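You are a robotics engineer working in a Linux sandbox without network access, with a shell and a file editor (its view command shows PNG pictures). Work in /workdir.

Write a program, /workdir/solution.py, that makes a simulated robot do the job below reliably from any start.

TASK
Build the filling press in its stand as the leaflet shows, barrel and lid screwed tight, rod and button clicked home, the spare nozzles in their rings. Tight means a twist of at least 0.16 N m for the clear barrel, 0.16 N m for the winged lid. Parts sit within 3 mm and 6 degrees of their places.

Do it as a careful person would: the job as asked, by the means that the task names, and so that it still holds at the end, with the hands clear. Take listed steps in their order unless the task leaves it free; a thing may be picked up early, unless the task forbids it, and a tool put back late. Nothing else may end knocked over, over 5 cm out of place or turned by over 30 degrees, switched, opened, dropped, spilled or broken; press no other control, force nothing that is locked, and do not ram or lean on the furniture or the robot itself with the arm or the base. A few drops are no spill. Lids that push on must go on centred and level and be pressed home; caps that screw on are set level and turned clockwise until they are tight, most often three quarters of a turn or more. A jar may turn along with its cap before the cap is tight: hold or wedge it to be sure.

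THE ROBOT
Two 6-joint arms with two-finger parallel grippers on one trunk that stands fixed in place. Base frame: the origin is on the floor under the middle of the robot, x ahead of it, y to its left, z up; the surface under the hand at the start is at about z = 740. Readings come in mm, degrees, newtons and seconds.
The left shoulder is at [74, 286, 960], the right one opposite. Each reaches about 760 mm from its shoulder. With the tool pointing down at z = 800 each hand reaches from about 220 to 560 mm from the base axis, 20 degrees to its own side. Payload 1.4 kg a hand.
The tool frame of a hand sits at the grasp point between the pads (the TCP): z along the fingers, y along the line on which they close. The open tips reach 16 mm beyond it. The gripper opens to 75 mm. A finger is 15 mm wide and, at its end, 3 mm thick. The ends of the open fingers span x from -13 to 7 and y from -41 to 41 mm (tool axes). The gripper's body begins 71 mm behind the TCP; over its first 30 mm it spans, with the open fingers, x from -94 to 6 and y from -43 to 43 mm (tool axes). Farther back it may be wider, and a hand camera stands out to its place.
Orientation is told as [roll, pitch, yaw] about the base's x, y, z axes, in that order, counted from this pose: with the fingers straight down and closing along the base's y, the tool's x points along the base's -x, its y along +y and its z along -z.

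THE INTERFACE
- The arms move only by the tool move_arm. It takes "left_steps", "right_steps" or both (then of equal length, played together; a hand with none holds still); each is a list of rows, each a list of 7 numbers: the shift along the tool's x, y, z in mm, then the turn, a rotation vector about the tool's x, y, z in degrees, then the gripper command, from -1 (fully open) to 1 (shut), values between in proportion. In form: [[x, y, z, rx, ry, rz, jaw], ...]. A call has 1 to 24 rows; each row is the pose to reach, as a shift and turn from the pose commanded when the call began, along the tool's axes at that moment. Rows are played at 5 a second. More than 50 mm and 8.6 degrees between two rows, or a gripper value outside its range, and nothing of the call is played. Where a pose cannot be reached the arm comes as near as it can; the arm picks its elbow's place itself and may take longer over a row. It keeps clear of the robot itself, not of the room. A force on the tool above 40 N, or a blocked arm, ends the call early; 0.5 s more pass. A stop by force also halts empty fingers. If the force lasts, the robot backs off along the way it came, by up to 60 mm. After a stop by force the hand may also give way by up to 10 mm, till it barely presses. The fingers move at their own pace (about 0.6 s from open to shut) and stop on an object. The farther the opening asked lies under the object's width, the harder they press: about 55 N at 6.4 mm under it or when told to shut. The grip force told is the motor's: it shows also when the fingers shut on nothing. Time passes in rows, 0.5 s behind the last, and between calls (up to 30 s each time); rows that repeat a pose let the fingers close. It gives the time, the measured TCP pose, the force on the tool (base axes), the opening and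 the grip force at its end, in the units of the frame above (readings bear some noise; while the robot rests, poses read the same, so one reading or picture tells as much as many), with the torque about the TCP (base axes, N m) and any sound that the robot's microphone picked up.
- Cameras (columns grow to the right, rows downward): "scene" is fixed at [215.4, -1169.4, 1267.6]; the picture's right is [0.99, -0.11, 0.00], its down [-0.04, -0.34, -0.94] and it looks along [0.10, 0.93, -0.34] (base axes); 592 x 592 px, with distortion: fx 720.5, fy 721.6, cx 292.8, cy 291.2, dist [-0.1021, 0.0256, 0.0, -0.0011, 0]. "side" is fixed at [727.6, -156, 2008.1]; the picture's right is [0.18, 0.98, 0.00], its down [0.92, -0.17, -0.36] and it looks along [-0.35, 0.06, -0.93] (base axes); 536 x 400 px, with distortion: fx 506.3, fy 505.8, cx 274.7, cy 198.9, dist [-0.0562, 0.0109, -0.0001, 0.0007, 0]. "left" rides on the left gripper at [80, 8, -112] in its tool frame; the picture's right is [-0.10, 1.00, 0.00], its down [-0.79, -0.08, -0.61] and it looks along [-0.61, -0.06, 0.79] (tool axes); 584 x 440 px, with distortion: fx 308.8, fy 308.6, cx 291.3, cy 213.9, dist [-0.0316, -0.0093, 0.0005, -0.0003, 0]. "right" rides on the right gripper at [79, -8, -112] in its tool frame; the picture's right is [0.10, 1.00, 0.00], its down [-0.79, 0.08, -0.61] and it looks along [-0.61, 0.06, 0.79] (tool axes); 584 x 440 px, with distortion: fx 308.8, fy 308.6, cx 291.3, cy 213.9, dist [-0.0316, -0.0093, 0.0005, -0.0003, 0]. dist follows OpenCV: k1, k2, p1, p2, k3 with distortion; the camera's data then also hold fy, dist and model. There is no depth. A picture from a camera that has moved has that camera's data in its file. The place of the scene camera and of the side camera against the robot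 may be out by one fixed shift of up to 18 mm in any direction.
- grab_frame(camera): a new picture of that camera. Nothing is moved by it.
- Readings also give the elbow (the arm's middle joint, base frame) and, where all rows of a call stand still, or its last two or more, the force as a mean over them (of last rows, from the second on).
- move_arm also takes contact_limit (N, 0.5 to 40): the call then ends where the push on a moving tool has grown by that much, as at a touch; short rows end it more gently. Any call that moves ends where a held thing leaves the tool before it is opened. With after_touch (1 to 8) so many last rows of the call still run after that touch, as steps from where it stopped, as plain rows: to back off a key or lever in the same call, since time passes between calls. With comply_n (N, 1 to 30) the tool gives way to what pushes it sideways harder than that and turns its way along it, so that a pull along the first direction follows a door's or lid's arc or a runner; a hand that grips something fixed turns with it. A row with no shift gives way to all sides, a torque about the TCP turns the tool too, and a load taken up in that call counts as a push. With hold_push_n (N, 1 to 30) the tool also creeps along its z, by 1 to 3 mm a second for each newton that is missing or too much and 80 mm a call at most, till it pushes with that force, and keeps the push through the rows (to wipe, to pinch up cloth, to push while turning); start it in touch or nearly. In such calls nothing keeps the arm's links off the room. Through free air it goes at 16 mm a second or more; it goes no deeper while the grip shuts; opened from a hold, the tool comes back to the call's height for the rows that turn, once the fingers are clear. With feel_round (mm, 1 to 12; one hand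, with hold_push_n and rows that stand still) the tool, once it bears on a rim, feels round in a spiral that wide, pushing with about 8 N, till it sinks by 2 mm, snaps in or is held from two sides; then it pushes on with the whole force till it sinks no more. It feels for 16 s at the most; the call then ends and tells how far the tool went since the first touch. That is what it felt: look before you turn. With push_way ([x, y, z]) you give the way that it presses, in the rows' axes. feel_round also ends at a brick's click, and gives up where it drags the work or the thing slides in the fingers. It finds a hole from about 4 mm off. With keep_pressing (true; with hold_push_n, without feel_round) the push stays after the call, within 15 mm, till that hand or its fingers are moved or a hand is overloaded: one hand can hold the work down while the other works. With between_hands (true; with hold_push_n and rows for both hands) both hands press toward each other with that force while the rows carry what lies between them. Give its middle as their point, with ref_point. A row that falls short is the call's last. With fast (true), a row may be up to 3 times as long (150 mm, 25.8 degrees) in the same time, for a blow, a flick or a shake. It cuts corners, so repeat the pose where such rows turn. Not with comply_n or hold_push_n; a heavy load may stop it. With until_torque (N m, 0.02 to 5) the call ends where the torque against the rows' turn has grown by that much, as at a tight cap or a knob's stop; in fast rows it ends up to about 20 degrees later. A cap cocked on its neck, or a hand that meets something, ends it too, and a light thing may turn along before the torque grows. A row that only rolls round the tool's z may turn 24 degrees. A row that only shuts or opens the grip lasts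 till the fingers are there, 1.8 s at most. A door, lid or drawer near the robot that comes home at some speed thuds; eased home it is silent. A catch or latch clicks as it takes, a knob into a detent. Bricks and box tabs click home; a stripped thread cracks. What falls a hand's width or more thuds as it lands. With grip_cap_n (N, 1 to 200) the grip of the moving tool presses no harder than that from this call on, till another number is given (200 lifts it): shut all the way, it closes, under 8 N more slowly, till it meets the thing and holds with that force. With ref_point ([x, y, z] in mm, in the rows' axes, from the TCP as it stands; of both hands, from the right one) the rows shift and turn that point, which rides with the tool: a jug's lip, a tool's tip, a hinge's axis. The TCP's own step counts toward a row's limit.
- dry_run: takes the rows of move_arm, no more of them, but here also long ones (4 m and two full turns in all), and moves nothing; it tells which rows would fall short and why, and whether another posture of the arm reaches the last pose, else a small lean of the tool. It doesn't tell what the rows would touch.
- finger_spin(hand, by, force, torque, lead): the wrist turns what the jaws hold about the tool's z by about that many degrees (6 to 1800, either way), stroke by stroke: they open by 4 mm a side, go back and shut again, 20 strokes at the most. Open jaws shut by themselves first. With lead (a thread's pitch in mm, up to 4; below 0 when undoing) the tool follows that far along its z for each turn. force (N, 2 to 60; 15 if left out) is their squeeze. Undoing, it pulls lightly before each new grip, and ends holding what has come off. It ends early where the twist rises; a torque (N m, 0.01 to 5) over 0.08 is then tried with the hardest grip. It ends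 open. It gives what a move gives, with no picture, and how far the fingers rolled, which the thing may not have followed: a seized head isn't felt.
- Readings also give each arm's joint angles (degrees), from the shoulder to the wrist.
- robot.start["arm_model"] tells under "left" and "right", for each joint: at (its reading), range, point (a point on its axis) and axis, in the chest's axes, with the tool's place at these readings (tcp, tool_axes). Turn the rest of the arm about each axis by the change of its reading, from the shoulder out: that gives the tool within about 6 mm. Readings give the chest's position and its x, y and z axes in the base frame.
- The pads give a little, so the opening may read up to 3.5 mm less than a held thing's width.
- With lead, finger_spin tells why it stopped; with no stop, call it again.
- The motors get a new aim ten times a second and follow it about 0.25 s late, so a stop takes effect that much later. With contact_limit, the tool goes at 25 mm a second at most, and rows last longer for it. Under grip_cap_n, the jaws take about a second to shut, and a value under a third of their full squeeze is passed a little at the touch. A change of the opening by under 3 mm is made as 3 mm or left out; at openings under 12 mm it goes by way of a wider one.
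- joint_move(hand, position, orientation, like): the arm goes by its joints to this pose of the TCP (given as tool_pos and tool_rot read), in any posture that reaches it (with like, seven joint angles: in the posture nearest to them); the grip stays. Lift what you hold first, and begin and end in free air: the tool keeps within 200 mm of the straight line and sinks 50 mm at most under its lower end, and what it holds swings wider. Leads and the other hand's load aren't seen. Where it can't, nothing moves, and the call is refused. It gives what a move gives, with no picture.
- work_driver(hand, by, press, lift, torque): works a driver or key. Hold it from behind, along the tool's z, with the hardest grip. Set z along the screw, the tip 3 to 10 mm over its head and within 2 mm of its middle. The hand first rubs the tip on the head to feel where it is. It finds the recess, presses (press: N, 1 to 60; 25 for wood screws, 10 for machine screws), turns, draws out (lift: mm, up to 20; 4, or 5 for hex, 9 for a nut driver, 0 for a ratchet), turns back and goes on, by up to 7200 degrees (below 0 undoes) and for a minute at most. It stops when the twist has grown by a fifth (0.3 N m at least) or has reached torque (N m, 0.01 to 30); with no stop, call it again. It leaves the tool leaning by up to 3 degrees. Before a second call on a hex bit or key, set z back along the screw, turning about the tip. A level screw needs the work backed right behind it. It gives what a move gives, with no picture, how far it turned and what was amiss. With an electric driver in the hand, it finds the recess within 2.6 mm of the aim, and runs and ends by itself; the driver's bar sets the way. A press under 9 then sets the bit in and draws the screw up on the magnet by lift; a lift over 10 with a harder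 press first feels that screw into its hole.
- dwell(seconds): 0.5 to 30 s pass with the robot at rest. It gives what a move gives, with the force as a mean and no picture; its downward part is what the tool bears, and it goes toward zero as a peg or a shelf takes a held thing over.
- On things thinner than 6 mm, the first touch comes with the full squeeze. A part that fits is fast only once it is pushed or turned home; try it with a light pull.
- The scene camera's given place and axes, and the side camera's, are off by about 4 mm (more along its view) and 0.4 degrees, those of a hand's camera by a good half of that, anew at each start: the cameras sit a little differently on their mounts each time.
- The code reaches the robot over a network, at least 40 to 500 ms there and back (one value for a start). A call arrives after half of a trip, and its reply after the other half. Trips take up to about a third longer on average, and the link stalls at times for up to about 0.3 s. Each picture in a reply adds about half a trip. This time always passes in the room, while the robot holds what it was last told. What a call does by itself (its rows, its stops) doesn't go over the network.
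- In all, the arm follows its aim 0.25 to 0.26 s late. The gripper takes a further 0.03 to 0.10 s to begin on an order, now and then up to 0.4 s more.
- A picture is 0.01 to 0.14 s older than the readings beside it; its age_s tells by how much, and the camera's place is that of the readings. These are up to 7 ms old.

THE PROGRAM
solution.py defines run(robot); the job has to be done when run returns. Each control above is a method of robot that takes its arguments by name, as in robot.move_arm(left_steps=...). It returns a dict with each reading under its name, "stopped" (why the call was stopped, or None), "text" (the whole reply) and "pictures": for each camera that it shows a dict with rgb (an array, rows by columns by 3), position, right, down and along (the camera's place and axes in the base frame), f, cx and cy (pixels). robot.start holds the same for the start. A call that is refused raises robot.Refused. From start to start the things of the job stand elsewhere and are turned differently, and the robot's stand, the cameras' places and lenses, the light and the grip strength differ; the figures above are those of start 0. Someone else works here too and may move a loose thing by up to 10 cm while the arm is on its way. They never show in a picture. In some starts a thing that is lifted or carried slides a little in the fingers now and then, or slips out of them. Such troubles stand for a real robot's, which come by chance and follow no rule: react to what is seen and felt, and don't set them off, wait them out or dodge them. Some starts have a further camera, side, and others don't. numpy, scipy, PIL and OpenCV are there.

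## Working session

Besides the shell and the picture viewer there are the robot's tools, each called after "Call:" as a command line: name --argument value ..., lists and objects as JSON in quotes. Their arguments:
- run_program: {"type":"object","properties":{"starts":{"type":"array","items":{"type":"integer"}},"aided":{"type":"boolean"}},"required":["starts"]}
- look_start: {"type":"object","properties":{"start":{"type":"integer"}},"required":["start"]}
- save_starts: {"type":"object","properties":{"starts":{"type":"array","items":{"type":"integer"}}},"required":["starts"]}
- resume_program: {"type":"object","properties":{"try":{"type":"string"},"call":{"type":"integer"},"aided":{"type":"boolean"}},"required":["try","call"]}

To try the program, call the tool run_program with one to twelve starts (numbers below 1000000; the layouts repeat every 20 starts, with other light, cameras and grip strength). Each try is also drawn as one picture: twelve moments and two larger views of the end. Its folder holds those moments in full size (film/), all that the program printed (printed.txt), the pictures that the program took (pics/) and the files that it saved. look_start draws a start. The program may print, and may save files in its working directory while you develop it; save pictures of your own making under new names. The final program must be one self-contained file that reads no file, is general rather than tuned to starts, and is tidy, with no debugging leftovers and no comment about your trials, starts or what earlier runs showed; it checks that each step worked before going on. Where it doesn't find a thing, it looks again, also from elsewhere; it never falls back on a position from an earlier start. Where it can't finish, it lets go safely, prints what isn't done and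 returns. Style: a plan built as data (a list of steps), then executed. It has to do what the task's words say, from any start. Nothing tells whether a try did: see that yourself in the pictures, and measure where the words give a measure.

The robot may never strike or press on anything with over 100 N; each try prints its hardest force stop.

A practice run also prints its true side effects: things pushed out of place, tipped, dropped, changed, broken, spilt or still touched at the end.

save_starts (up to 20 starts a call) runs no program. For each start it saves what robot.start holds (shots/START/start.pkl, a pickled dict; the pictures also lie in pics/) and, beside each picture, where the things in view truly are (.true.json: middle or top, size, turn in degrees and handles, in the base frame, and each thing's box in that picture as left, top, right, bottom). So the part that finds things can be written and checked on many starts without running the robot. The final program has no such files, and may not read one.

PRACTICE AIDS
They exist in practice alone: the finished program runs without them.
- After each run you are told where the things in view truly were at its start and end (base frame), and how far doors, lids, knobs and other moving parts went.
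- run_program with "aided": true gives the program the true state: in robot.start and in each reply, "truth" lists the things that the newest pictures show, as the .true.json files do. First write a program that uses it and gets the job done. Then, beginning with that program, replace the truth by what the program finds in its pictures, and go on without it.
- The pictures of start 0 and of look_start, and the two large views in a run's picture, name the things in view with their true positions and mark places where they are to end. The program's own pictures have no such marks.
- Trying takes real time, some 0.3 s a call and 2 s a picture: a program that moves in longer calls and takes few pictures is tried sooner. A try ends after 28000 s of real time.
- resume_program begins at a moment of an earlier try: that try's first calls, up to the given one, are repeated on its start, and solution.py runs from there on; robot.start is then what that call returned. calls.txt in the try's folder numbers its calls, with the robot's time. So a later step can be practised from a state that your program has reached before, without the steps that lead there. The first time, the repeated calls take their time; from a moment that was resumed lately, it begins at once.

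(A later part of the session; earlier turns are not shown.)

```bash
cd /workdir && cat src/g_space.py
```

```text
# ---------------------------------------------------------------- keeping clear, and choosing grasps

GRIP_POINT = np.array([1.0, 0, 10])  # where a held part's axis passes between the pads
FINGERTIP = np.array([1.0, 0, 15])
FINGER_BALLS = np.array([(x, r, z, r) for z, r, xs in ((13.5, 1.8, (-3.5, 1, 5.5)), (5, 2.6, (-8, -2, 4.5)), (-8, 4, (-17, -7, 3)),
                                                       (-22, 6.5, (-26, -12, 1)), (-38, 10, (-35, -18, -2)), (-55, 13, (-45, -24, -4)))
                         for x in xs])
BODY_BALLS = np.array([(x, y, -84, 23) for x in (-76, -44, -12) for y in (-28, 0, 28)] +
                      [(-44, 0, -120, 45), (-44, 0, -166, 48), (20, 0, -115, 18), (50, 0, -115, 18), (80, 0, -112, 28)])
TRUNK = [box((-300, 168), (-600, 600), (0, 872)),
         *[prism([(arm_base(side) + turn_z(a)[:, 0] * 72)[:2] for a in range(15, 360, 30)], 0, 1000) for side in SIDES]]
OTHER_ARM = {side: box((0, 420), (-s * 330, -s * 700), (960, 1400)) for side, s in SIDES.items()}
TILTS = (-75, -60, -45, -30, -15, 0, 8, 15, 22, 30, 37, 45, 52, 60, 70, 90)
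REGRASP_EFFORT = 2.0
DRAG = 80.0
JOINT_RESERVE, JOINT_SPARE = np.array([8, 8, 2, 1.5, 9, 3]), np.array([4, 4, 18, 5, 6, 4])


def stack(poses):
    return Pose([p.pos for p in poses], [p.rot for p in poses])


def column(points):
    """The room that the points take up, down to below the table."""
    return Hull(np.r_[points, points * [1, 1, 0]])


def hand_balls(opening, load=None):
    """Rows of centre and radius, in the tool's frame, that cover the hand and what it holds."""
    balls = [BODY_BALLS, *[(FINGER_BALLS + [0, opening / 2, 0, 0]) * [1, s, 1, 1] for s in (-1, 1)]]
    if load:
        corners, middle = load.thing.shape.corners, load.thing.shape.centre[2]
        points = np.concatenate([corners + (middle - corners[:, 2:]) * Z * k for k in (0, 0.35, 0.7)])
        balls.append(np.c_[load.pose(points), np.zeros(len(points))])
    return np.concatenate(balls)


def clearance(tools, balls, obstacles, fingertips_low=False, floor=TABLE):
    """For each of a stack of tool poses, the least distance from the obstacles and the floor."""
    points = tools.pos[:, None] + balls[:, :3] @ tools.rot.transpose(0, 2, 1)
    gaps = points[..., 2] - floor + np.where(fingertips_low & (balls[:, 2] > -10), 30, 0)
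    low, high = points.min((0, 1)) - 70, points.max((0, 1)) + 70
    for hull in obstacles:
        if (hull.corners.max(0) > low).all() and (hull.corners.min(0) < high).all():
            gaps = np.minimum(gaps, hull.distance(points))
    return (gaps - balls[:, 3]).min(1)


def reach_effort(arm, tools, spare):
    """How awkward each of a stack of tool poses is for the joints; infinite out of reach."""
    q = inverse(arm.side, tools) - arm.calibration.joint_error(arm.side, np.array([0, 35, 70, 50, 90, 0.0]))
    margins = joint_margins(q)
    effort = 3 * np.exp(-np.maximum(margins, 0) / 6).sum(-1) + ((q[..., 4] - 90) / 50) ** 2 + (q[..., 5] / 120) ** 2
    effort += 8 * spare * np.clip(1 - (margins - JOINT_RESERVE) / JOINT_SPARE, 0, 1).sum(-1)
    return np.where((margins > JOINT_RESERVE).all(-1), effort, np.inf)


def pose_effort(arm, tools, rise, balls, obstacles, spare, least_gap):
    """The same with the way up from each pose, and with how near the hand comes to the obstacles."""
    effort = np.maximum(reach_effort(arm, tools, spare), reach_effort(arm, tools.shifted(Z * rise), spare))
    within = np.isfinite(effort)
    if within.any():
        tools = Pose(tools.pos[within], tools.rot[within])
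        gap, from_trunk = clearance(tools, balls, obstacles, fingertips_low=True), clearance(tools, balls, TRUNK, floor=0)
        effort[within] += np.where(gap > least_gap, 5 * np.exp(-gap.clip(least_gap) / 5) + 4 * np.exp(-abs(from_trunk) / 12), np.inf)
    return effort


def route(arm, goal, obstacles):
    """Joint angles to pass through on a clear way to the goal, over the things and if need be nearer to the shoulder."""
    balls = hand_balls(arm.width, arm.load)

    def gaps(qs):
        return clearance(stack([arm.calibration.tool(arm.side, q) for q in qs]), balls, obstacles)

    def retreats(q):
        tool = arm.calibration.tool(arm.side, q)
        inward = unit((arm_base(arm.side) - tool.pos) * [1, 1, 0])
        options = [arm.reading_for(tool.shifted(Z * up + inward * back)) for up in (40, 80, 130, 180) for back in (0, 0.5 * up, -0.4 * up)]
        options += [q - [0, angle, 0, 0, 0, 0] for angle in (6, 12, 20, 30)]
        return [q, *np.clip(options, JOINT_MIN + 3, JOINT_MAX - 3)]

    def clear(first, last, *least):
        way = [first, *arm.between(first, last, 15)]
        return (gaps(way) > np.linspace(*least, len(way))).all()

    for wanted in (25.0, 10.0, 5.0):
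        ends = []
        for q, gap in zip((arm.q, goal), gaps([arm.q, goal])):
            least = min(gap - 3, wanted)
            ends.append([via for via in retreats(q) if gaps([via])[0] > wanted and clear(q, via, least, least)])
        pairs = sorted(itertools.product(*ends), key=lambda p: length(p[0] - arm.q) + length(p[1] - p[0]) + length(goal - p[1]))
        for first, last in pairs:
            if clear(first, last, wanted - 3, wanted - 3):
                return [first, last, goal]
    raise Trouble(f"the {arm.side} arm finds no clear way")


def grasp_pose(hold, spin, tilt):
    """The tool's pose on a part."""
    axes = tool_axes(spin, tilt)
    below = -min((axes @ (np.array([x, 0, 15.0]) - GRIP_POINT))[2] for x in (-5, 7))
    return Pose(Z * hold.fingertips, turn_x(180 * hold.from_below)) * Pose(Z * below - axes @ GRIP_POINT, axes)


@functools.cache
def grasp_poses(hold, spins):
    return stack([grasp_pose(hold, spin, tilt) for tilt in TILTS for spin in spins])


def upright(pose):
    return pose.axis[2] > 0.9


def end_for_end(shape, pose):
    return pose * Pose(Z * shape.high[2], turn_y(180))


def resting(shape, yaw, lean, point=np.zeros(3)):
    """The pose in which the shape touches the table, its middle over the point and its axis leaning toward the yaw."""
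    rot = turn_z(yaw) @ turn_y(lean)
    return Pose([*(point - rot @ shape.centre)[:2], TABLE - (shape.corners @ rot[2]).min()], rot)


def settled(thing, pose):
    """The nearest pose in which the thing rests on the table."""
    lean = min(thing.leans, key=lambda lean: abs(angle_between(pose.axis, Z) - lean))
    yaw = bearing(pose.axis) if lean % 180 else pose.yaw + lean
    return resting(thing.shape, yaw, lean, pose(thing.shape.centre))


@dataclass
class Load:
    thing: Thing
    hold: Hold
    pose: Pose     # in the tool's frame
    gripped: Pose  # the same as the fingers took it, or after it last slid


@dataclass
class Site:
    """Where a part is taken from or brought to."""
    pose: Pose
    rise: float = 50.0    # how far the hand comes and goes straight up
    touching: tuple = ()  # things that the fingers may come close to
    play: float = 20.0    # how much wider than the part the fingers open
    lean_effort: float = 0.5
    turn_step: int = 15   # the part may come there turned by any multiple of this
    swing: int = 0        # how far the hand must be able to turn it there, either way

    def opening(self, hold):
        return min(hold.width + min(self.play, hold.play), OPEN)


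@dataclass
class Grasp:
    arm: Arm
    hold: Hold
    pose: Pose  # of the tool, in the part's frame
    site: Site


class Space:
    """What stands on the table, and how the hands get at it."""

    def __init__(self, things, arms):
        self.things, self.arms, self.rooms = things, arms, {}
        self.leaflets, self.known_table = [], None
        self.failures = []  # the arms and tool poses of grasps that did not work
        self.beyond = box((0, 1000), (-1000, 1000), (0, TABLE + 120))

    def note_table(self):
        """The table is known wherever a thing of the kit has stood. To the left of that, other people's things may stand."""
        points = [t.pose(t.shape.corners) for t in self.things.values() if t.pose]
        self.known_table = column(np.concatenate(points + ([self.known_table.corners] if self.known_table else [])))
        self.beyond = box((0, 1000), (self.known_table.corners[:, 1].max() + 45, 1000), (0, TABLE + 110))

    def room(self, thing):
        if self.rooms.get(thing, [None])[0] is not thing.pose:
            self.rooms[thing] = thing.pose, [column(thing.pose(solid.corners)) for solid in thing.shape.solids]
        return self.rooms[thing][1]

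    def obstacles(self, arm=None, without=()):
        hulls = [*TRUNK, self.beyond, *self.leaflets] + [h for t in self.things.values() if t.pose and t not in without for h in self.room(t)]
        return hulls + [OTHER_ARM[arm.side]] if arm else hulls

    def efforts(self, arm, thing, hold, tools, site, spare=True):
        """How awkward each of a stack of tool poses at the site is; spare leaves room for what a closer look may change."""
        balls, obstacles = hand_balls(site.opening(hold)), self.obstacles(arm, (thing, *site.touching))
        effort = pose_effort(arm, tools, max(site.rise, hold.rise), balls, obstacles, spare, -1.5 if hold.loose else 2.0 * spare)
        lean = np.degrees(np.arccos(np.clip(-tools.rot[:, 2, 2], -1, 1)))
        blind = bool(site.touching) & (tools.rot[:, 2, 0] > 0.2)  # leaning this way, the load hides its hole from the camera
        failed = sum((np.linalg.norm(tools.pos - tool.pos, axis=1) < 40) & ((tools.rot * tool.rot).sum((1, 2)) > 2.75)
                     for failing, tool in self.failures if failing is arm)
        return effort + site.lean_effort * (lean / 30) ** 2 + hold.effort + 4 * blind + 3 * failed

    def grasps(self, thing, site):
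        """For each arm, hold and tilt: the least effort of such a grasp at the site, and that grasp."""
        efforts, grasps = [], []
        for arm, hold in itertools.product(self.arms.values(), thing.holds):
            spins = hold.spins if abs(site.pose.axis[2]) > 0.9 else (0, 180)
            poses = grasp_poses(hold, spins)
            effort = self.efforts(arm, thing, hold, site.pose * poses, site).reshape(len(TILTS), -1)
            efforts += list(effort.min(1) + (0 if spins[0] in hold.spins else np.inf))
            grasps += [Grasp(arm, hold, Pose(poses.pos[k], poses.rot[k]), site)
                       for k in effort.argmin(1) + np.arange(len(TILTS)) * len(spins)]
        return np.array(efforts), grasps

    def free_spots(self, thing):
        """Points where the table is known to be there and bare, with room for the thing."""
        points = grid(400, 25) + [450, 0, TABLE]
        points = points[self.known_table.distance(points - Z * 50) < -10]
        gaps = np.min([hull.distance(points - Z * 50) for hull in self.obstacles(without=[thing])], 0)
        spots = []
        for k in np.argsort(-gaps)[:(gaps > thing.shape.high[0] + 18).sum()]:
            if all(length(points[k] - spot) > 55 for spot, _ in spots):
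                spots.append((points[k], gaps[k]))
        return spots

    def waysides(self, thing):
        """Sites where the thing can be put down for a new grasp, upright or lying."""
        sites = []
        for k, (spot, gap) in enumerate(self.free_spots(thing)):
            if thing.stands_well:
                sites.append(Site(resting(thing.shape, 37 * k, 0, spot), turn_step=thing.period or 15))
            if thing.lies_well and gap > thing.shape.radius + 10:
                sites += [Site(resting(thing.shape, 37 * k + yaw, thing.lying_lean, spot)) for yaw in (0, 120, 240)]
        return sites

    def next_carry(self, thing, goal):
        """The grasp and the destination of the first carry on the easiest way to the goal, if there is a way."""
        ends = [thing.pose] if thing.top_known else [thing.pose, end_for_end(thing.shape, thing.pose)]
        takes = [self.grasps(thing, Site(pose)) for pose in ends]
        take = np.array([efforts for efforts, _ in takes])
        sites, leave = [goal], self.grasps(thing, goal)[0][None]
        onward = leave
        if (take + leave).min() > leave.min() + REGRASP_EFFORT:
            sites += self.waysides(thing)
            leave = np.array([self.grasps(thing, site)[0] for site in sites])
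            for _ in range(2):
                remaining = (leave + onward.min(0)).min(1) + REGRASP_EFFORT
                onward = leave + np.r_[0, remaining[1:]][:, None]
        total = take + onward.min(0)
        if np.isinf(total.min()):
            return None
        end, kind = np.unravel_index(total.argmin(), total.shape)
        return takes[end][1][kind], sites[onward[:, kind].argmin()]

    def placing(self, arm, site):
        """The best tool pose that has the arm's load at the site, and its effort."""
        thing, pose = arm.load.thing, arm.load.pose
        if upright(site.pose):
            turns = range(0, 360, site.turn_step)
        else:
            turns = [-bearing(pose.rot[1, [1, 0]] * [1, -1]) + half for half in (0, 180)]
        tools = [site.pose * Pose(rot=turn_z(turn)) * pose.inverse for turn in turns]
        efforts = self.efforts(arm, thing, arm.load.hold, stack(tools), site, spare=False)
        steps = site.swing // site.turn_step
        efforts = np.max([np.roll(efforts, k) for k in range(-steps, steps + 1)], 0)
        return tools[efforts.argmin()], efforts.min()

    def best_stroke(self, thing, site, turn, firm):
        """The grasp in which a seated part can best be given a clockwise turn; firm asks for its first hold."""
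        spins, best = tuple(range(0, 360, 15)), (0, None)
        steps = int(np.sign(turn)) * np.arange(min(int(abs(turn) / 15) + 2, 14))
        for arm, hold in itertools.product(self.arms.values(), thing.holds):
            efforts = self.efforts(arm, thing, hold, site.pose * grasp_poses(hold, spins), site).reshape(len(TILTS), -1)
            for (tilt, effort), spin in itertools.product(zip(TILTS, efforts), hold.spins):
                ahead = effort[(spin // 15 - steps) % len(spins)]
                ahead = ahead[np.cumprod(np.isfinite(ahead)) > 0]
                merit = (1 / (6 + ahead[1:] + 100 * firm * hold.effort)).sum() * (1 if arm.parked else 1.3)
                if merit > best[0] and tilt >= 0 and not hold.from_below:
                    best = merit, Grasp(arm, hold, grasp_pose(hold, spin, tilt), site)
        return best[1]

    # ------------------------------------------------------------ parts that no proper grasp suits

    def loose_grasp(self, thing):
        """The easiest pinch in any heading; a part that cannot be taken lying is pinched so that the hand can tip it up."""
        corners, middle = thing.pose(thing.shape.corners), thing.pose(thing.shape.centre)
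        best = np.inf, None
        for arm, heading, bank in itertools.product(self.arms.values(), range(0, 360, 15), (0, -10, 10, -20, 20)):
            way = turn_z(heading)[:, 1]
            across = (corners - middle) @ way
            hold = Hold(round(np.ptp(across)), round(max(middle[2] - TABLE - 10, 4)), play=14, loose=True)
            if hold.width < OPEN - 10:
                raised = TABLE + abs(np.radians(bank)) * (hold.width + hold.play) / 2
                foot = Pose([*(middle + way * (across.max() + across.min()) / 2)[:2], raised], turn_z(heading) @ turn_x(bank))
                tools = foot * grasp_poses(hold, (0,))
                efforts = self.efforts(arm, thing, hold, tools, Site(foot, lean_effort=0.1)) + (hold.width + abs(bank)) / 3
                if not thing.lies_well:
                    efforts += [min(angle_between(rotation(way * (tilt - end)) @ thing.pose.axis, Z) for end in range(-55, 56, 22)) / 3
                                for tilt in TILTS]
                k = efforts.argmin()
                if efforts[k] < best[0]:
                    best = efforts[k], Grasp(arm, hold, thing.pose.inverse * Pose(tools.pos[k], tools.rot[k]), Site(thing.pose))
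        return best[1]

    def letting_down(self, arm):
        """The tool pose, if any, that has the load just over a free spot and as nearly as can be upright, or lying if it lies well."""
        thing, held = arm.load.thing, arm.load.pose
        axes = np.array([tool_axes(heading, tilt) for tilt in range(-75, 76, 5) for heading in range(0, 360, 30)])
        amiss = abs(np.degrees(np.arccos(np.clip(axes[:, 2] @ held.axis, -1, 1))) - (thing.lying_lean if thing.lies_well else 0))
        feet = np.c_[(axes @ held(thing.shape.centre))[:, :2], (axes[:, 2] @ held(thing.shape.corners).T).min(1)]
        best = np.inf, None
        for (spot, gap), drop in itertools.product(self.free_spots(thing)[:8], (2, 10, 18)):
            tools = Pose(spot + Z * drop - feet, axes)
            efforts = self.efforts(arm, thing, arm.load.hold, tools, Site(Pose(spot), lean_effort=0.3), spare=False)
            efforts += amiss / (12 if thing.lies_well else 3) + drop / 4 + 200 / gap
            if efforts.min() < best[0]:
                best = efforts.min(), Pose(tools.pos[efforts.argmin()], axes[efforts.argmin()])
        return best[1]

    def best_drag(self, thing):
        """The arm, the pose in which its shut fingertips rest on the part, and the shift that draws it to a better place."""
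        corners, middle = thing.pose(thing.shape.corners), thing.pose(thing.shape.centre)
        others, best = self.obstacles(without=[thing]), (np.inf, None)
        axes = np.array([tool_axes(heading, tilt) @ turn_z(roll) for heading in range(0, 360, 10)
                         for tilt in range(0, 66, 5) for roll in (-90, 0, 90)])
        for arm, heading in itertools.product(self.arms.values(), range(0, 360, 20)):
            way = turn_z(heading)[:, 0]
            gaps = [min(hull.distance(corners + way * far).min() for hull in others) for far in np.linspace(0, DRAG, 6)]
            end = middle + way * DRAG
            if min(gaps) < min(gaps[0], 8) - 1 or self.known_table.distance(end * [1, 1, 0] + Z * (TABLE - 50)) > 0:
                continue
            point = np.r_[(middle + way * 0.6 * thing.shape.high[1])[:2], corners[:, 2].max()]
            tools = Pose(point - axes @ FINGERTIP, axes)
            efforts = np.maximum(*(self.efforts(arm, thing, Hold(0, 0, play=0), tools.shifted(way * far), Site(thing.pose, 35))
                                   for far in (0, DRAG)))
            efforts += abs(length((end - arm_base(arm.side))[:2]) - 400) / 5 - min(gaps[-1], 50) / 5
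            if efforts.min() < best[0]:
                best = efforts.min(), (arm, Pose(tools.pos[efforts.argmin()], axes[efforts.argmin()]), way * DRAG)
        return best[1]
```

```bash
cd /workdir && cat src/f_arm.py src/i_scene.py
```

```text
# ---------------------------------------------------------------- moving an arm

OPEN = 75.0
PARKED = {side: inverse(side, Pose([270, 450 * s, 1000], tool_axes(0, 0))) for side, s in SIDES.items()}


class Trouble(Exception):
    """A step did not go as it should."""


class Arm:
    """One arm. Its aims are joint angles in the terms of its readings; its poses are the true ones."""
    LEAD = np.array([0.1, 0.45, 0.35, 0.2, 0.2, 0.2])  # how far friction keeps a moving joint behind its aim
    FRICTION = np.array([0.15, 0.45, 0.55, 0.3, 0.2, 0.25])  # the spread of that lag at rest
    ROW_TURN, ROWS = 6.0, 24

    def __init__(self, robot, side, calibration):
        self.robot, self.side, self.calibration = robot, side, calibration
        self.opening, self.load, self.heard = OPEN, None, ""
        self.note(robot.start)
        self.aim = self.q

    def note(self, reply):
        self.q = inverse(self.side, read_pose(reply, self.side))
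        self.width = reply[f"{self.side}_grip_width"]
        self.heard += str(reply.get("heard") or "")
        self.reply = reply

    @property
    def tool(self):
        return self.calibration.tool(self.side, self.q)

    @property
    def parked(self):
        return length(self.q - PARKED[self.side]) < 5

    @property
    def holding(self):
        if self.load is None or self.load.hold.loose:
            return self.load is not None and self.width > 5
        return abs(self.width - self.load.hold.width + 1) < 4

    @property
    def clicked(self):
        return "snap" in self.heard or "click" in self.heard

    def reading_for(self, tool):
        return self.calibration.reading_for(self.side, tool)

    def take_aim(self):
        """Makes the robot's commanded pose known again; the hand must be in free air."""
        tool = forward(self.side, self.aim)
        turn = Rotation.from_matrix(tool.rot @ TOOL_DOWN).as_euler("xyz", degrees=True)
        self.note(self.robot.joint_move(hand=self.side, position=tool.pos.tolist(), orientation=turn.tolist(),
                                        like=np.insert(self.aim, 2, 0).tolist()))

    def between(self, first, last, pace):
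        """Joint angles on the way from first to last, at most pace mm of the tool's way apart."""
        tools = [forward(self.side, q) for q in np.linspace(first, last, 5)]
        steps = np.array([a.step_to(b) for a, b in zip(tools, tools[1:])]).reshape(-1, 2, 3)
        count = int(np.ceil(4 * (np.linalg.norm(steps, axis=2) / [pace, self.ROW_TURN]).max()))
        return list(np.linspace(first, last, max(count, 1) + 1)[1:])

    def play(self, aims, pace=35.0, **options):
        aims = [q for first, last in zip([self.aim, *aims], aims) for q in self.between(first, last, pace)]
        for part in np.array_split(aims, np.ceil(len(aims) / self.ROWS)):
            origin = forward(self.side, self.aim).inverse
            steps = [origin * forward(self.side, q) for q in part]
            rows = [[*step.pos, *rotation_vector(step.rot), 1 - 2 * self.opening / OPEN] for step in steps]
            reply = self.robot.move_arm(**{f"{self.side}_steps": np.array(rows).tolist()}, **options)
            self.note(reply)
            fault = reply["stopped"] or ("out of reach" in reply["text"] and "out of reach")
            self.aim = self.q if fault else part[-1]
            if fault:
                raise Trouble(f"the {self.side} arm did not get there: {fault}")

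    def move_to(self, tool, pace=12.0):
        """Goes straight to the pose, ever more slowly, aiming past it by as much as friction holds the joints back."""
        start, goal = self.tool, self.reading_for(tool)
        step = start.step_to(tool)
        count = int(1.5 * max(length(step[:3]) / pace, length(step[3:]) / 4)) + 1
        shares = 1 - np.linspace(1, 0, count + 1)[1:] ** 1.7
        lead = self.LEAD * np.clip((goal - self.q) / 0.15, -1, 1)
        self.play([self.reading_for(start.moved(step * share)) + lead for share in shares] + [goal + lead])

    def settle_at(self, tool, tolerance=1.0):
        for share in (1, 1, 1.5, 2.5, 2.5):
            self.move_to(tool)
            if length(self.tool.pos - tool.pos) < tolerance * share:
                break

    def torque_map(self, q, point):
        """The matrix that gives the joint torques for a force at the point and a torque."""
        _, points, axes = arm_chain(self.side, q + self.calibration.joint_error(self.side, q))
        return np.c_[np.cross(axes, point - points) / 1000, axes]

    def pressing_aim(self, tool, point, force):
        """The aim at which the soft joints make the tool, held at this pose, exert the force at the point."""
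        q = self.reading_for(tool)
        return q + (1 / JOINT_STIFFNESS + self.calibration.sag(self.side)) * (self.torque_map(q, point)[:, :3] @ force)

    def exerted(self, point, expected=np.zeros(3)):
        """The likeliest force at the point, and torque about it, that explain the joints' lag behind their aims."""
        torques = self.torque_map(self.q, point)
        expected, spread = np.r_[expected, 0, 0, 0], np.diag(np.square([2, 2, 3, 0.15, 0.15, 1]))
        friction = np.diag(np.square(self.FRICTION * JOINT_STIFFNESS))
        surplus = JOINT_STIFFNESS * (self.aim - self.q) - torques @ expected
        return expected + spread @ torques.T @ np.linalg.solve(torques @ spread @ torques.T + friction, surplus)

    def loaded_tool(self):
        """The tool's pose while it presses on something."""
        bent = self.calibration.sag(self.side) * JOINT_STIFFNESS * (self.aim - self.q)
        return self.calibration.tool(self.side, self.q - bent)

    def open_to(self, opening):
        self.opening = min(opening, OPEN)
        for _ in range(3):
            self.play([self.aim] * 2)
            if self.width > self.opening - 4:
                break

    def grip(self, force):
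        self.opening = 0.0
        for _ in range(3):
            self.play([self.q] * 3, grip_cap_n=force)
            if self.reply[f"{self.side}_grip_force"] > 12:
                break

    def look(self):
        self.note(self.robot.dwell(seconds=0.5))
        picture = self.robot.grab_frame(camera=self.side)["pictures"][self.side]
        camera = self.calibration.camera(self.side, self.q)[0]
        held = [(self.load.thing.shape, self.tool * self.load.pose)] if self.load else []
        return View(picture, self.side, self.q, camera, gripper_shapes(self.tool, self.width) + held)


# ---------------------------------------------------------------- looking at the table

# Poses of the left hand for looking over the table (x, y, z, heading, tilt, roll); the right hand's are their mirror images.
SURVEY = [(310, 240, 990, 0, 0, 0), (400, 240, 980, -10, 12, 0), (470, 210, 960, -10, 30, 20), (400, 290, 950, -45, 30, 0),
          (280, 320, 980, -85, 0, 0), (280, 120, 980, -100, 10, 0), (320, 50, 970, 0, 8, 0), (420, 40, 960, -10, 20, -30),
          (470, 20, 960, -5, 40, 25), (370, 60, 1000, 25, 28, 0), (280, 140, 970, 60, 5, 0), (360, 200, 1080, -15, 45, -35)]
SURVEY_MIDDLE = 35.0


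class Scene:
    """The arms, and what their cameras have shown of the things on the table."""

    def __init__(self, robot):
        self.things, self.calibration = kit(), Calibration(robot.start)
        self.arms = {side: Arm(robot, side, self.calibration) for side in SIDES}
        self.space = Space(self.things, self.arms)
        self.stand, self.overview = self.things["stand"], []
        self.seated, self.brought = {}, {}  # in the stand's frame: the parts that are in their holes, and that were let go there

    def park(self, arm):
        if not arm.parked:
            arm.play(route(arm, PARKED[arm.side], self.space.obstacles(arm)), pace=45)

    def travel(self, arm, tool):
        for other in self.arms.values():
            if other is not arm:
                self.park(other)
        arm.play(route(arm, arm.reading_for(tool), self.space.obstacles(arm)))

    def look_from(self, places):
        """A picture from each pair of side and tool pose that is in reach and clear of the things."""
        views = []
        for side, tool in places:
            arm = self.arms[side]
            tools = stack([tool.shifted(Z * up) for up in (0, 30, 60)])
            fine = clearance(tools, hand_balls(OPEN, arm.load), self.space.obstacles(arm)) > 30
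            fine &= joint_margins(arm.reading_for(tool)).min() > 1
            if fine.any():
                arm.opening = arm.opening if arm.load else OPEN
                self.travel(arm, tool.shifted(Z * 30 * fine.argmax()))
                views.append(arm.look())
        return views

    def survey(self):
        """Photographs the table, works out where the arms truly are and finds all the things."""
        for arm in self.arms.values():
            arm.aim = PARKED[arm.side]
            arm.take_aim()
        views = self.overview = self.look_from([
            (side, Pose([x, SURVEY_MIDDLE + s * y, z], tool_axes(s * heading, tilt) @ turn_z(s * roll)))
            for side, s in SIDES.items() for x, y, z, heading, tilt, roll in SURVEY])
        log("survey", len(views), survey=views)
        points = self.calibration.adjust_to_pictures(views)
        points = views[0].camera.inverse(points)
        marks, things = {}, list(self.things.values())
        for group, lifts in ((things[:4], range(-6, 3)), (things[4:], (-1, 0, 1))):
            marks.update(self.find_landmarks(group, views, lifts))
            self.calibration.adjust_to_landmarks()
            self.calibration.update(views)
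            for thing, mark in marks.items():
                thing.pose = mark.pose
            self.space.leaflets = leaning_sheets(views[0].camera(points))
        for thing in things:
            if not thing.pose:
                self.locate(thing, np.array([400, SURVEY_MIDDLE, TABLE]))
        self.space.note_table()

    def find_landmarks(self, things, views, lifts):
        edge_map, marks = EdgeMap(views), {}
        for thing in things:
            seen = self.find(thing, views, edge_map, lifts, 0.65)
            if seen and thing.shape is not ROD:
                marks[thing] = self.calibration.add_landmark(thing.shape, thing.pose, seen, best_views(seen.pos, views))
        return marks

    def blockers(self, thing, pose):
        """The things that may hide parts of this one; what has been fitted is looked at through the barrel."""
        own = (thing, *self.seated) if thing is self.stand else (thing,)
        others = [t for t in self.things.values() if t.pose and t not in own and not (t.shape.clear and thing in self.brought)]
        return [(t.shape, t.pose) for t in others if length(t.pose.pos - pose.pos) < 260]

    def outer_shape(self, thing, without=None):
        """The stand is seen together with the parts that are in it."""
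        if thing is not self.stand:
            return thing.shape
        return Group([(STAND, Pose())] + [(t.shape, seat) for t, seat in self.seated.items() if t.pose and t is not without])

    def trial_poses(self, thing, edge_map, lifts):
        """Free places on the table where the thing seems to be."""
        count = 4 if thing.shape.radius > 80 else 25
        trials = [pose for lean in thing.leans for pose in edge_map.candidates(thing.shape, rest_poses(thing, lean), count, lifts)]
        others = [t for t in self.things.values() if t.pose and t is not thing and t not in self.seated]
        taken = self.space.leaflets + [hull for t in others for hull in self.space.room(t)]
        return [pose for pose in trials if all(hull.distance(pose(thing.shape.centre) * [1, 1, 0] + Z * TABLE) > 3 for hull in taken)]

    def perches(self, thing):
        """Poses off the table in which the thing may be: the rod in the block, and any part about its seat."""
        feet, block = [], self.things["block"].pose
        if thing.shape is ROD and block:
            feet += [block * Pose(ROD_HOLE * [end, 1, 1]) for end in (1, -1)]
        if thing in self.brought:
            feet += [self.stand.pose * self.brought[thing].shifted(Z * up) for up in (0, 6, 12)]
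        leans = [np.eye(3)] + [rotation(turn_z(a)[:, 0] * 6) for a in range(0, 360, 45)]
        return [foot * Pose(Z * 14, lean) * Pose(-Z * 14) for foot in feet for lean in leans]

    def agreement(self, thing, pose, views, lean_leeway):
        """How well the views show the thing at about this pose, and the pose that fits them best."""
        shape, near, blockers = self.outer_shape(thing), best_views(pose(thing.shape.centre), views, 8), self.blockers(thing, pose)
        if len(near) < 2 or not has_colour(thing, pose, near, blockers):
            return 0.0, pose
        fit = fit_shape(shape, pose, near, (4, 4, 3, lean_leeway, lean_leeway, 4), blockers=blockers)
        if fit.match < 0.4:
            return fit.match, fit.pose
        singles = [fit_shape(shape, fit.pose, [view], (1, 1, 1, 0.2, 0.2, 1), blockers=blockers, reach=3) for view in near]
        return sum(f.match * f.count for f in singles) / max(sum(f.count for f in singles), 1), fit.pose

    def find(self, thing, views, edge_map, lifts, least):
        """Notes where the thing rests, if the views show it well enough, and gives the pose that it seems to have in them."""
        best, seen, all_ = least, None, []
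        for on_table, poses in ((True, self.trial_poses(thing, edge_map, lifts)), (False, self.perches(thing))):
            for pose in poses:
                match, pose = self.agreement(thing, pose, views, 0.3 if on_table else 3)
                if on_table:
                    match -= 0.04 * (abs(angle_between(pose.axis, Z) - thing.leans[0]) > 5) + 0.15 * (thing.shape is ROD)
                if self.space.known_table:
                    match -= max(self.space.known_table.distance(pose(thing.shape.centre) * [1, 1, 0] + Z * 600), 0) / 1500
                match += 0.08 * thing.shape.clear
                all_.append(match)
                if match > best:
                    best, seen, found = match, pose, settled(thing, pose) if on_table else pose
        if seen:
            thing.note_found(found)
        log("  find", thing.name, np.sort(all_)[::-1][:3], seen and (thing.pose(thing.shape.centre), round(angle_between(seen.axis, Z))), SPY.tr(thing.name))
        return seen

    def locate(self, thing, point):
        """Looks for a thing that is not where it was: first round that point, then over the whole table."""
        for chosen, least in ((best_views(point * [1, 1, 0] + Z * TABLE, self.overview, 6), 0.68), (self.overview, 0.62)):
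            views = self.look_from([(v.side, self.calibration.tool(v.side, v.q)) for v in self.overview if v in chosen])
            log("  locate", thing.name, len(views), survey=views)
            if self.find(thing, views, EdgeMap(views), (-1, 0, 1), least):
                self.space.note_table()
                return
        raise Trouble(f"the {thing.name} is nowhere to be seen")

    # ------------------------------------------------------------ measuring from close by

    def measure(self, thing, view, leeway=3.0, turns=(0,), without=None):
        """The pose of a thing at rest as this view shows it, or None if it isn't about where it was."""
        shape, middle = self.outer_shape(thing, without), thing.pose(thing.shape.centre)
        blockers = self.blockers(thing, thing.pose) + ([(without.shape, without.pose)] if without else [])
        poses = [thing.pose.turned_about(middle, turn_z(turn)) for turn in turns]
        fit = search_shape(shape, poses, view, (leeway, leeway, 2 if thing is self.stand else 0.4 * leeway, 0.2, 0.2, 3), blockers=blockers)
        log("  measure", thing.name, round(fit.match, 2), fit.count, thing.pose.step_to(fit.pose), view=view, items=[(shape, fit.pose)])
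        if fit.match < 0.55 or fit.count < 40:
            return None
        thing.pose = thing.pose.moved(thing.pose.step_to(fit.pose) * [1, 1, 0, 0, 0, 1])
        return fit.pose

    def shows_stand(self, view):
        return len(shown_edges(STAND, self.stand.pose, view)) > 250

    def glance_at_stand(self, view):
        """A view of the stand from the nearest pose that shows it well; the hand then goes back to where it was."""
        arm, trial = self.arms[view.side], copy.copy(view)
        aim, tool, obstacles = arm.aim, arm.tool, self.space.obstacles(arm)
        ahead = np.cross(tool.rot[:, 1], Z)
        for dip, back in sorted(itertools.product((0, 10, 20, 30), (0, 40, 80, 120, 160)), key=lambda pair: pair[0] + pair[1] / 4):
            pose = tool.moved(np.r_[Z * 15 - ahead * back, tool.rot[:, 1] * dip])
            trial.move_to(pose * self.calibration.mount(arm.side))
            if (joint_margins(arm.reading_for(pose)).min() > 2 and len(shown_edges(STAND, self.stand.pose, trial)) > 400
                    and clearance(stack([pose]), hand_balls(arm.width, arm.load), obstacles)[0] > 12):
                self.travel(arm, pose)
                view = arm.look()
                arm.play(route(arm, aim, obstacles))
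                log("  glance", dip, back)
                break
        return view

    def measure_stand(self, view, without=None):
        """The stand's pose as this view shows it. Where that shows too little, a second view tells how far off it is."""
        whole = view if self.shows_stand(view) else self.glance_at_stand(view)
        pose = self.measure(self.stand, whole, 2.5, without=without) or self.measure(self.stand, whole, 5, range(-14, 15, 2), without)
        if not pose:
            self.locate(self.stand, self.stand.pose.pos)
        for thing, seat in self.seated.items():
            thing.pose = thing.pose and self.stand.pose * seat
        if not pose:
            raise Trouble("the stand was not seen where it had been")
        if whole is view:
            return pose
        shape = self.outer_shape(self.stand, without)
        sight = turn_onto(Z, pose([POCKET_X, 0, 120]) - view.camera.pos)
        fit = search_shape(shape, [pose], view, (1.2, 1.2, 0.1, 0.01, 0.01, 0.01), sight, self.blockers(self.stand, pose))
        log("  refined", round(fit.match, 2), fit.count, pose.step_to(fit.pose)[:3], view=view, items=[(shape, fit.pose)])
        return fit.pose if fit.match > 0.65 and fit.count > 80 else pose

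    def measure_load(self, arm, view):
        """Finds the part between the fingers, where it may have slid or turned."""
        load, tool = arm.load, arm.tool
        if not arm.holding:
            raise Trouble(f"the {load.thing.name} is not in the fingers as it should be")
        if load.hold.loose:
            return
        shape, gripped, leeway = load.thing.shape, tool * load.gripped, (1.5, 1, 1.5, 0.5, 2, 1)
        fit = first = search_shape(shape, [gripped], view, leeway, tool.rot)
        slid = search_shape(shape, [gripped.shifted(gripped.axis * far) for far in range(-15, 16, 3)], view, (0.6, *leeway[1:]), tool.rot)
        log("   slid?", round(slid.match, 2), round(first.match, 2), gripped.step_to(slid.pose)) if length(slid.pose.pos - first.pose.pos) > 2 else None
        if slid.match > fit.match + 0.05:
            fit = slid
        if fit.match < 0.68:
            turned = [gripped.turned_about(tool(GRIP_POINT), rotation(tool.rot[:, 1] * turn)) for turn in range(-30, 31, 3)]
            wider = search_shape(shape, turned, view, (5, 1, 5, 1, 3, 1.5), tool.rot)
            log("   wider", round(wider.match, 2), round(fit.match, 2), load.pose.step_to(tool.inverse * wider.pose))
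            fit = wider if wider.match > max(fit.match + 0.12, 0.6) else fit
        log("  in hand", round(fit.match, 2), fit.count, load.gripped.step_to(tool.inverse * fit.pose), view=view, items=[(shape, fit.pose)])
        if fit.match > 0.4:
            load.pose = tool.inverse * fit.pose
            load.gripped = load.gripped if fit is first else load.pose
```

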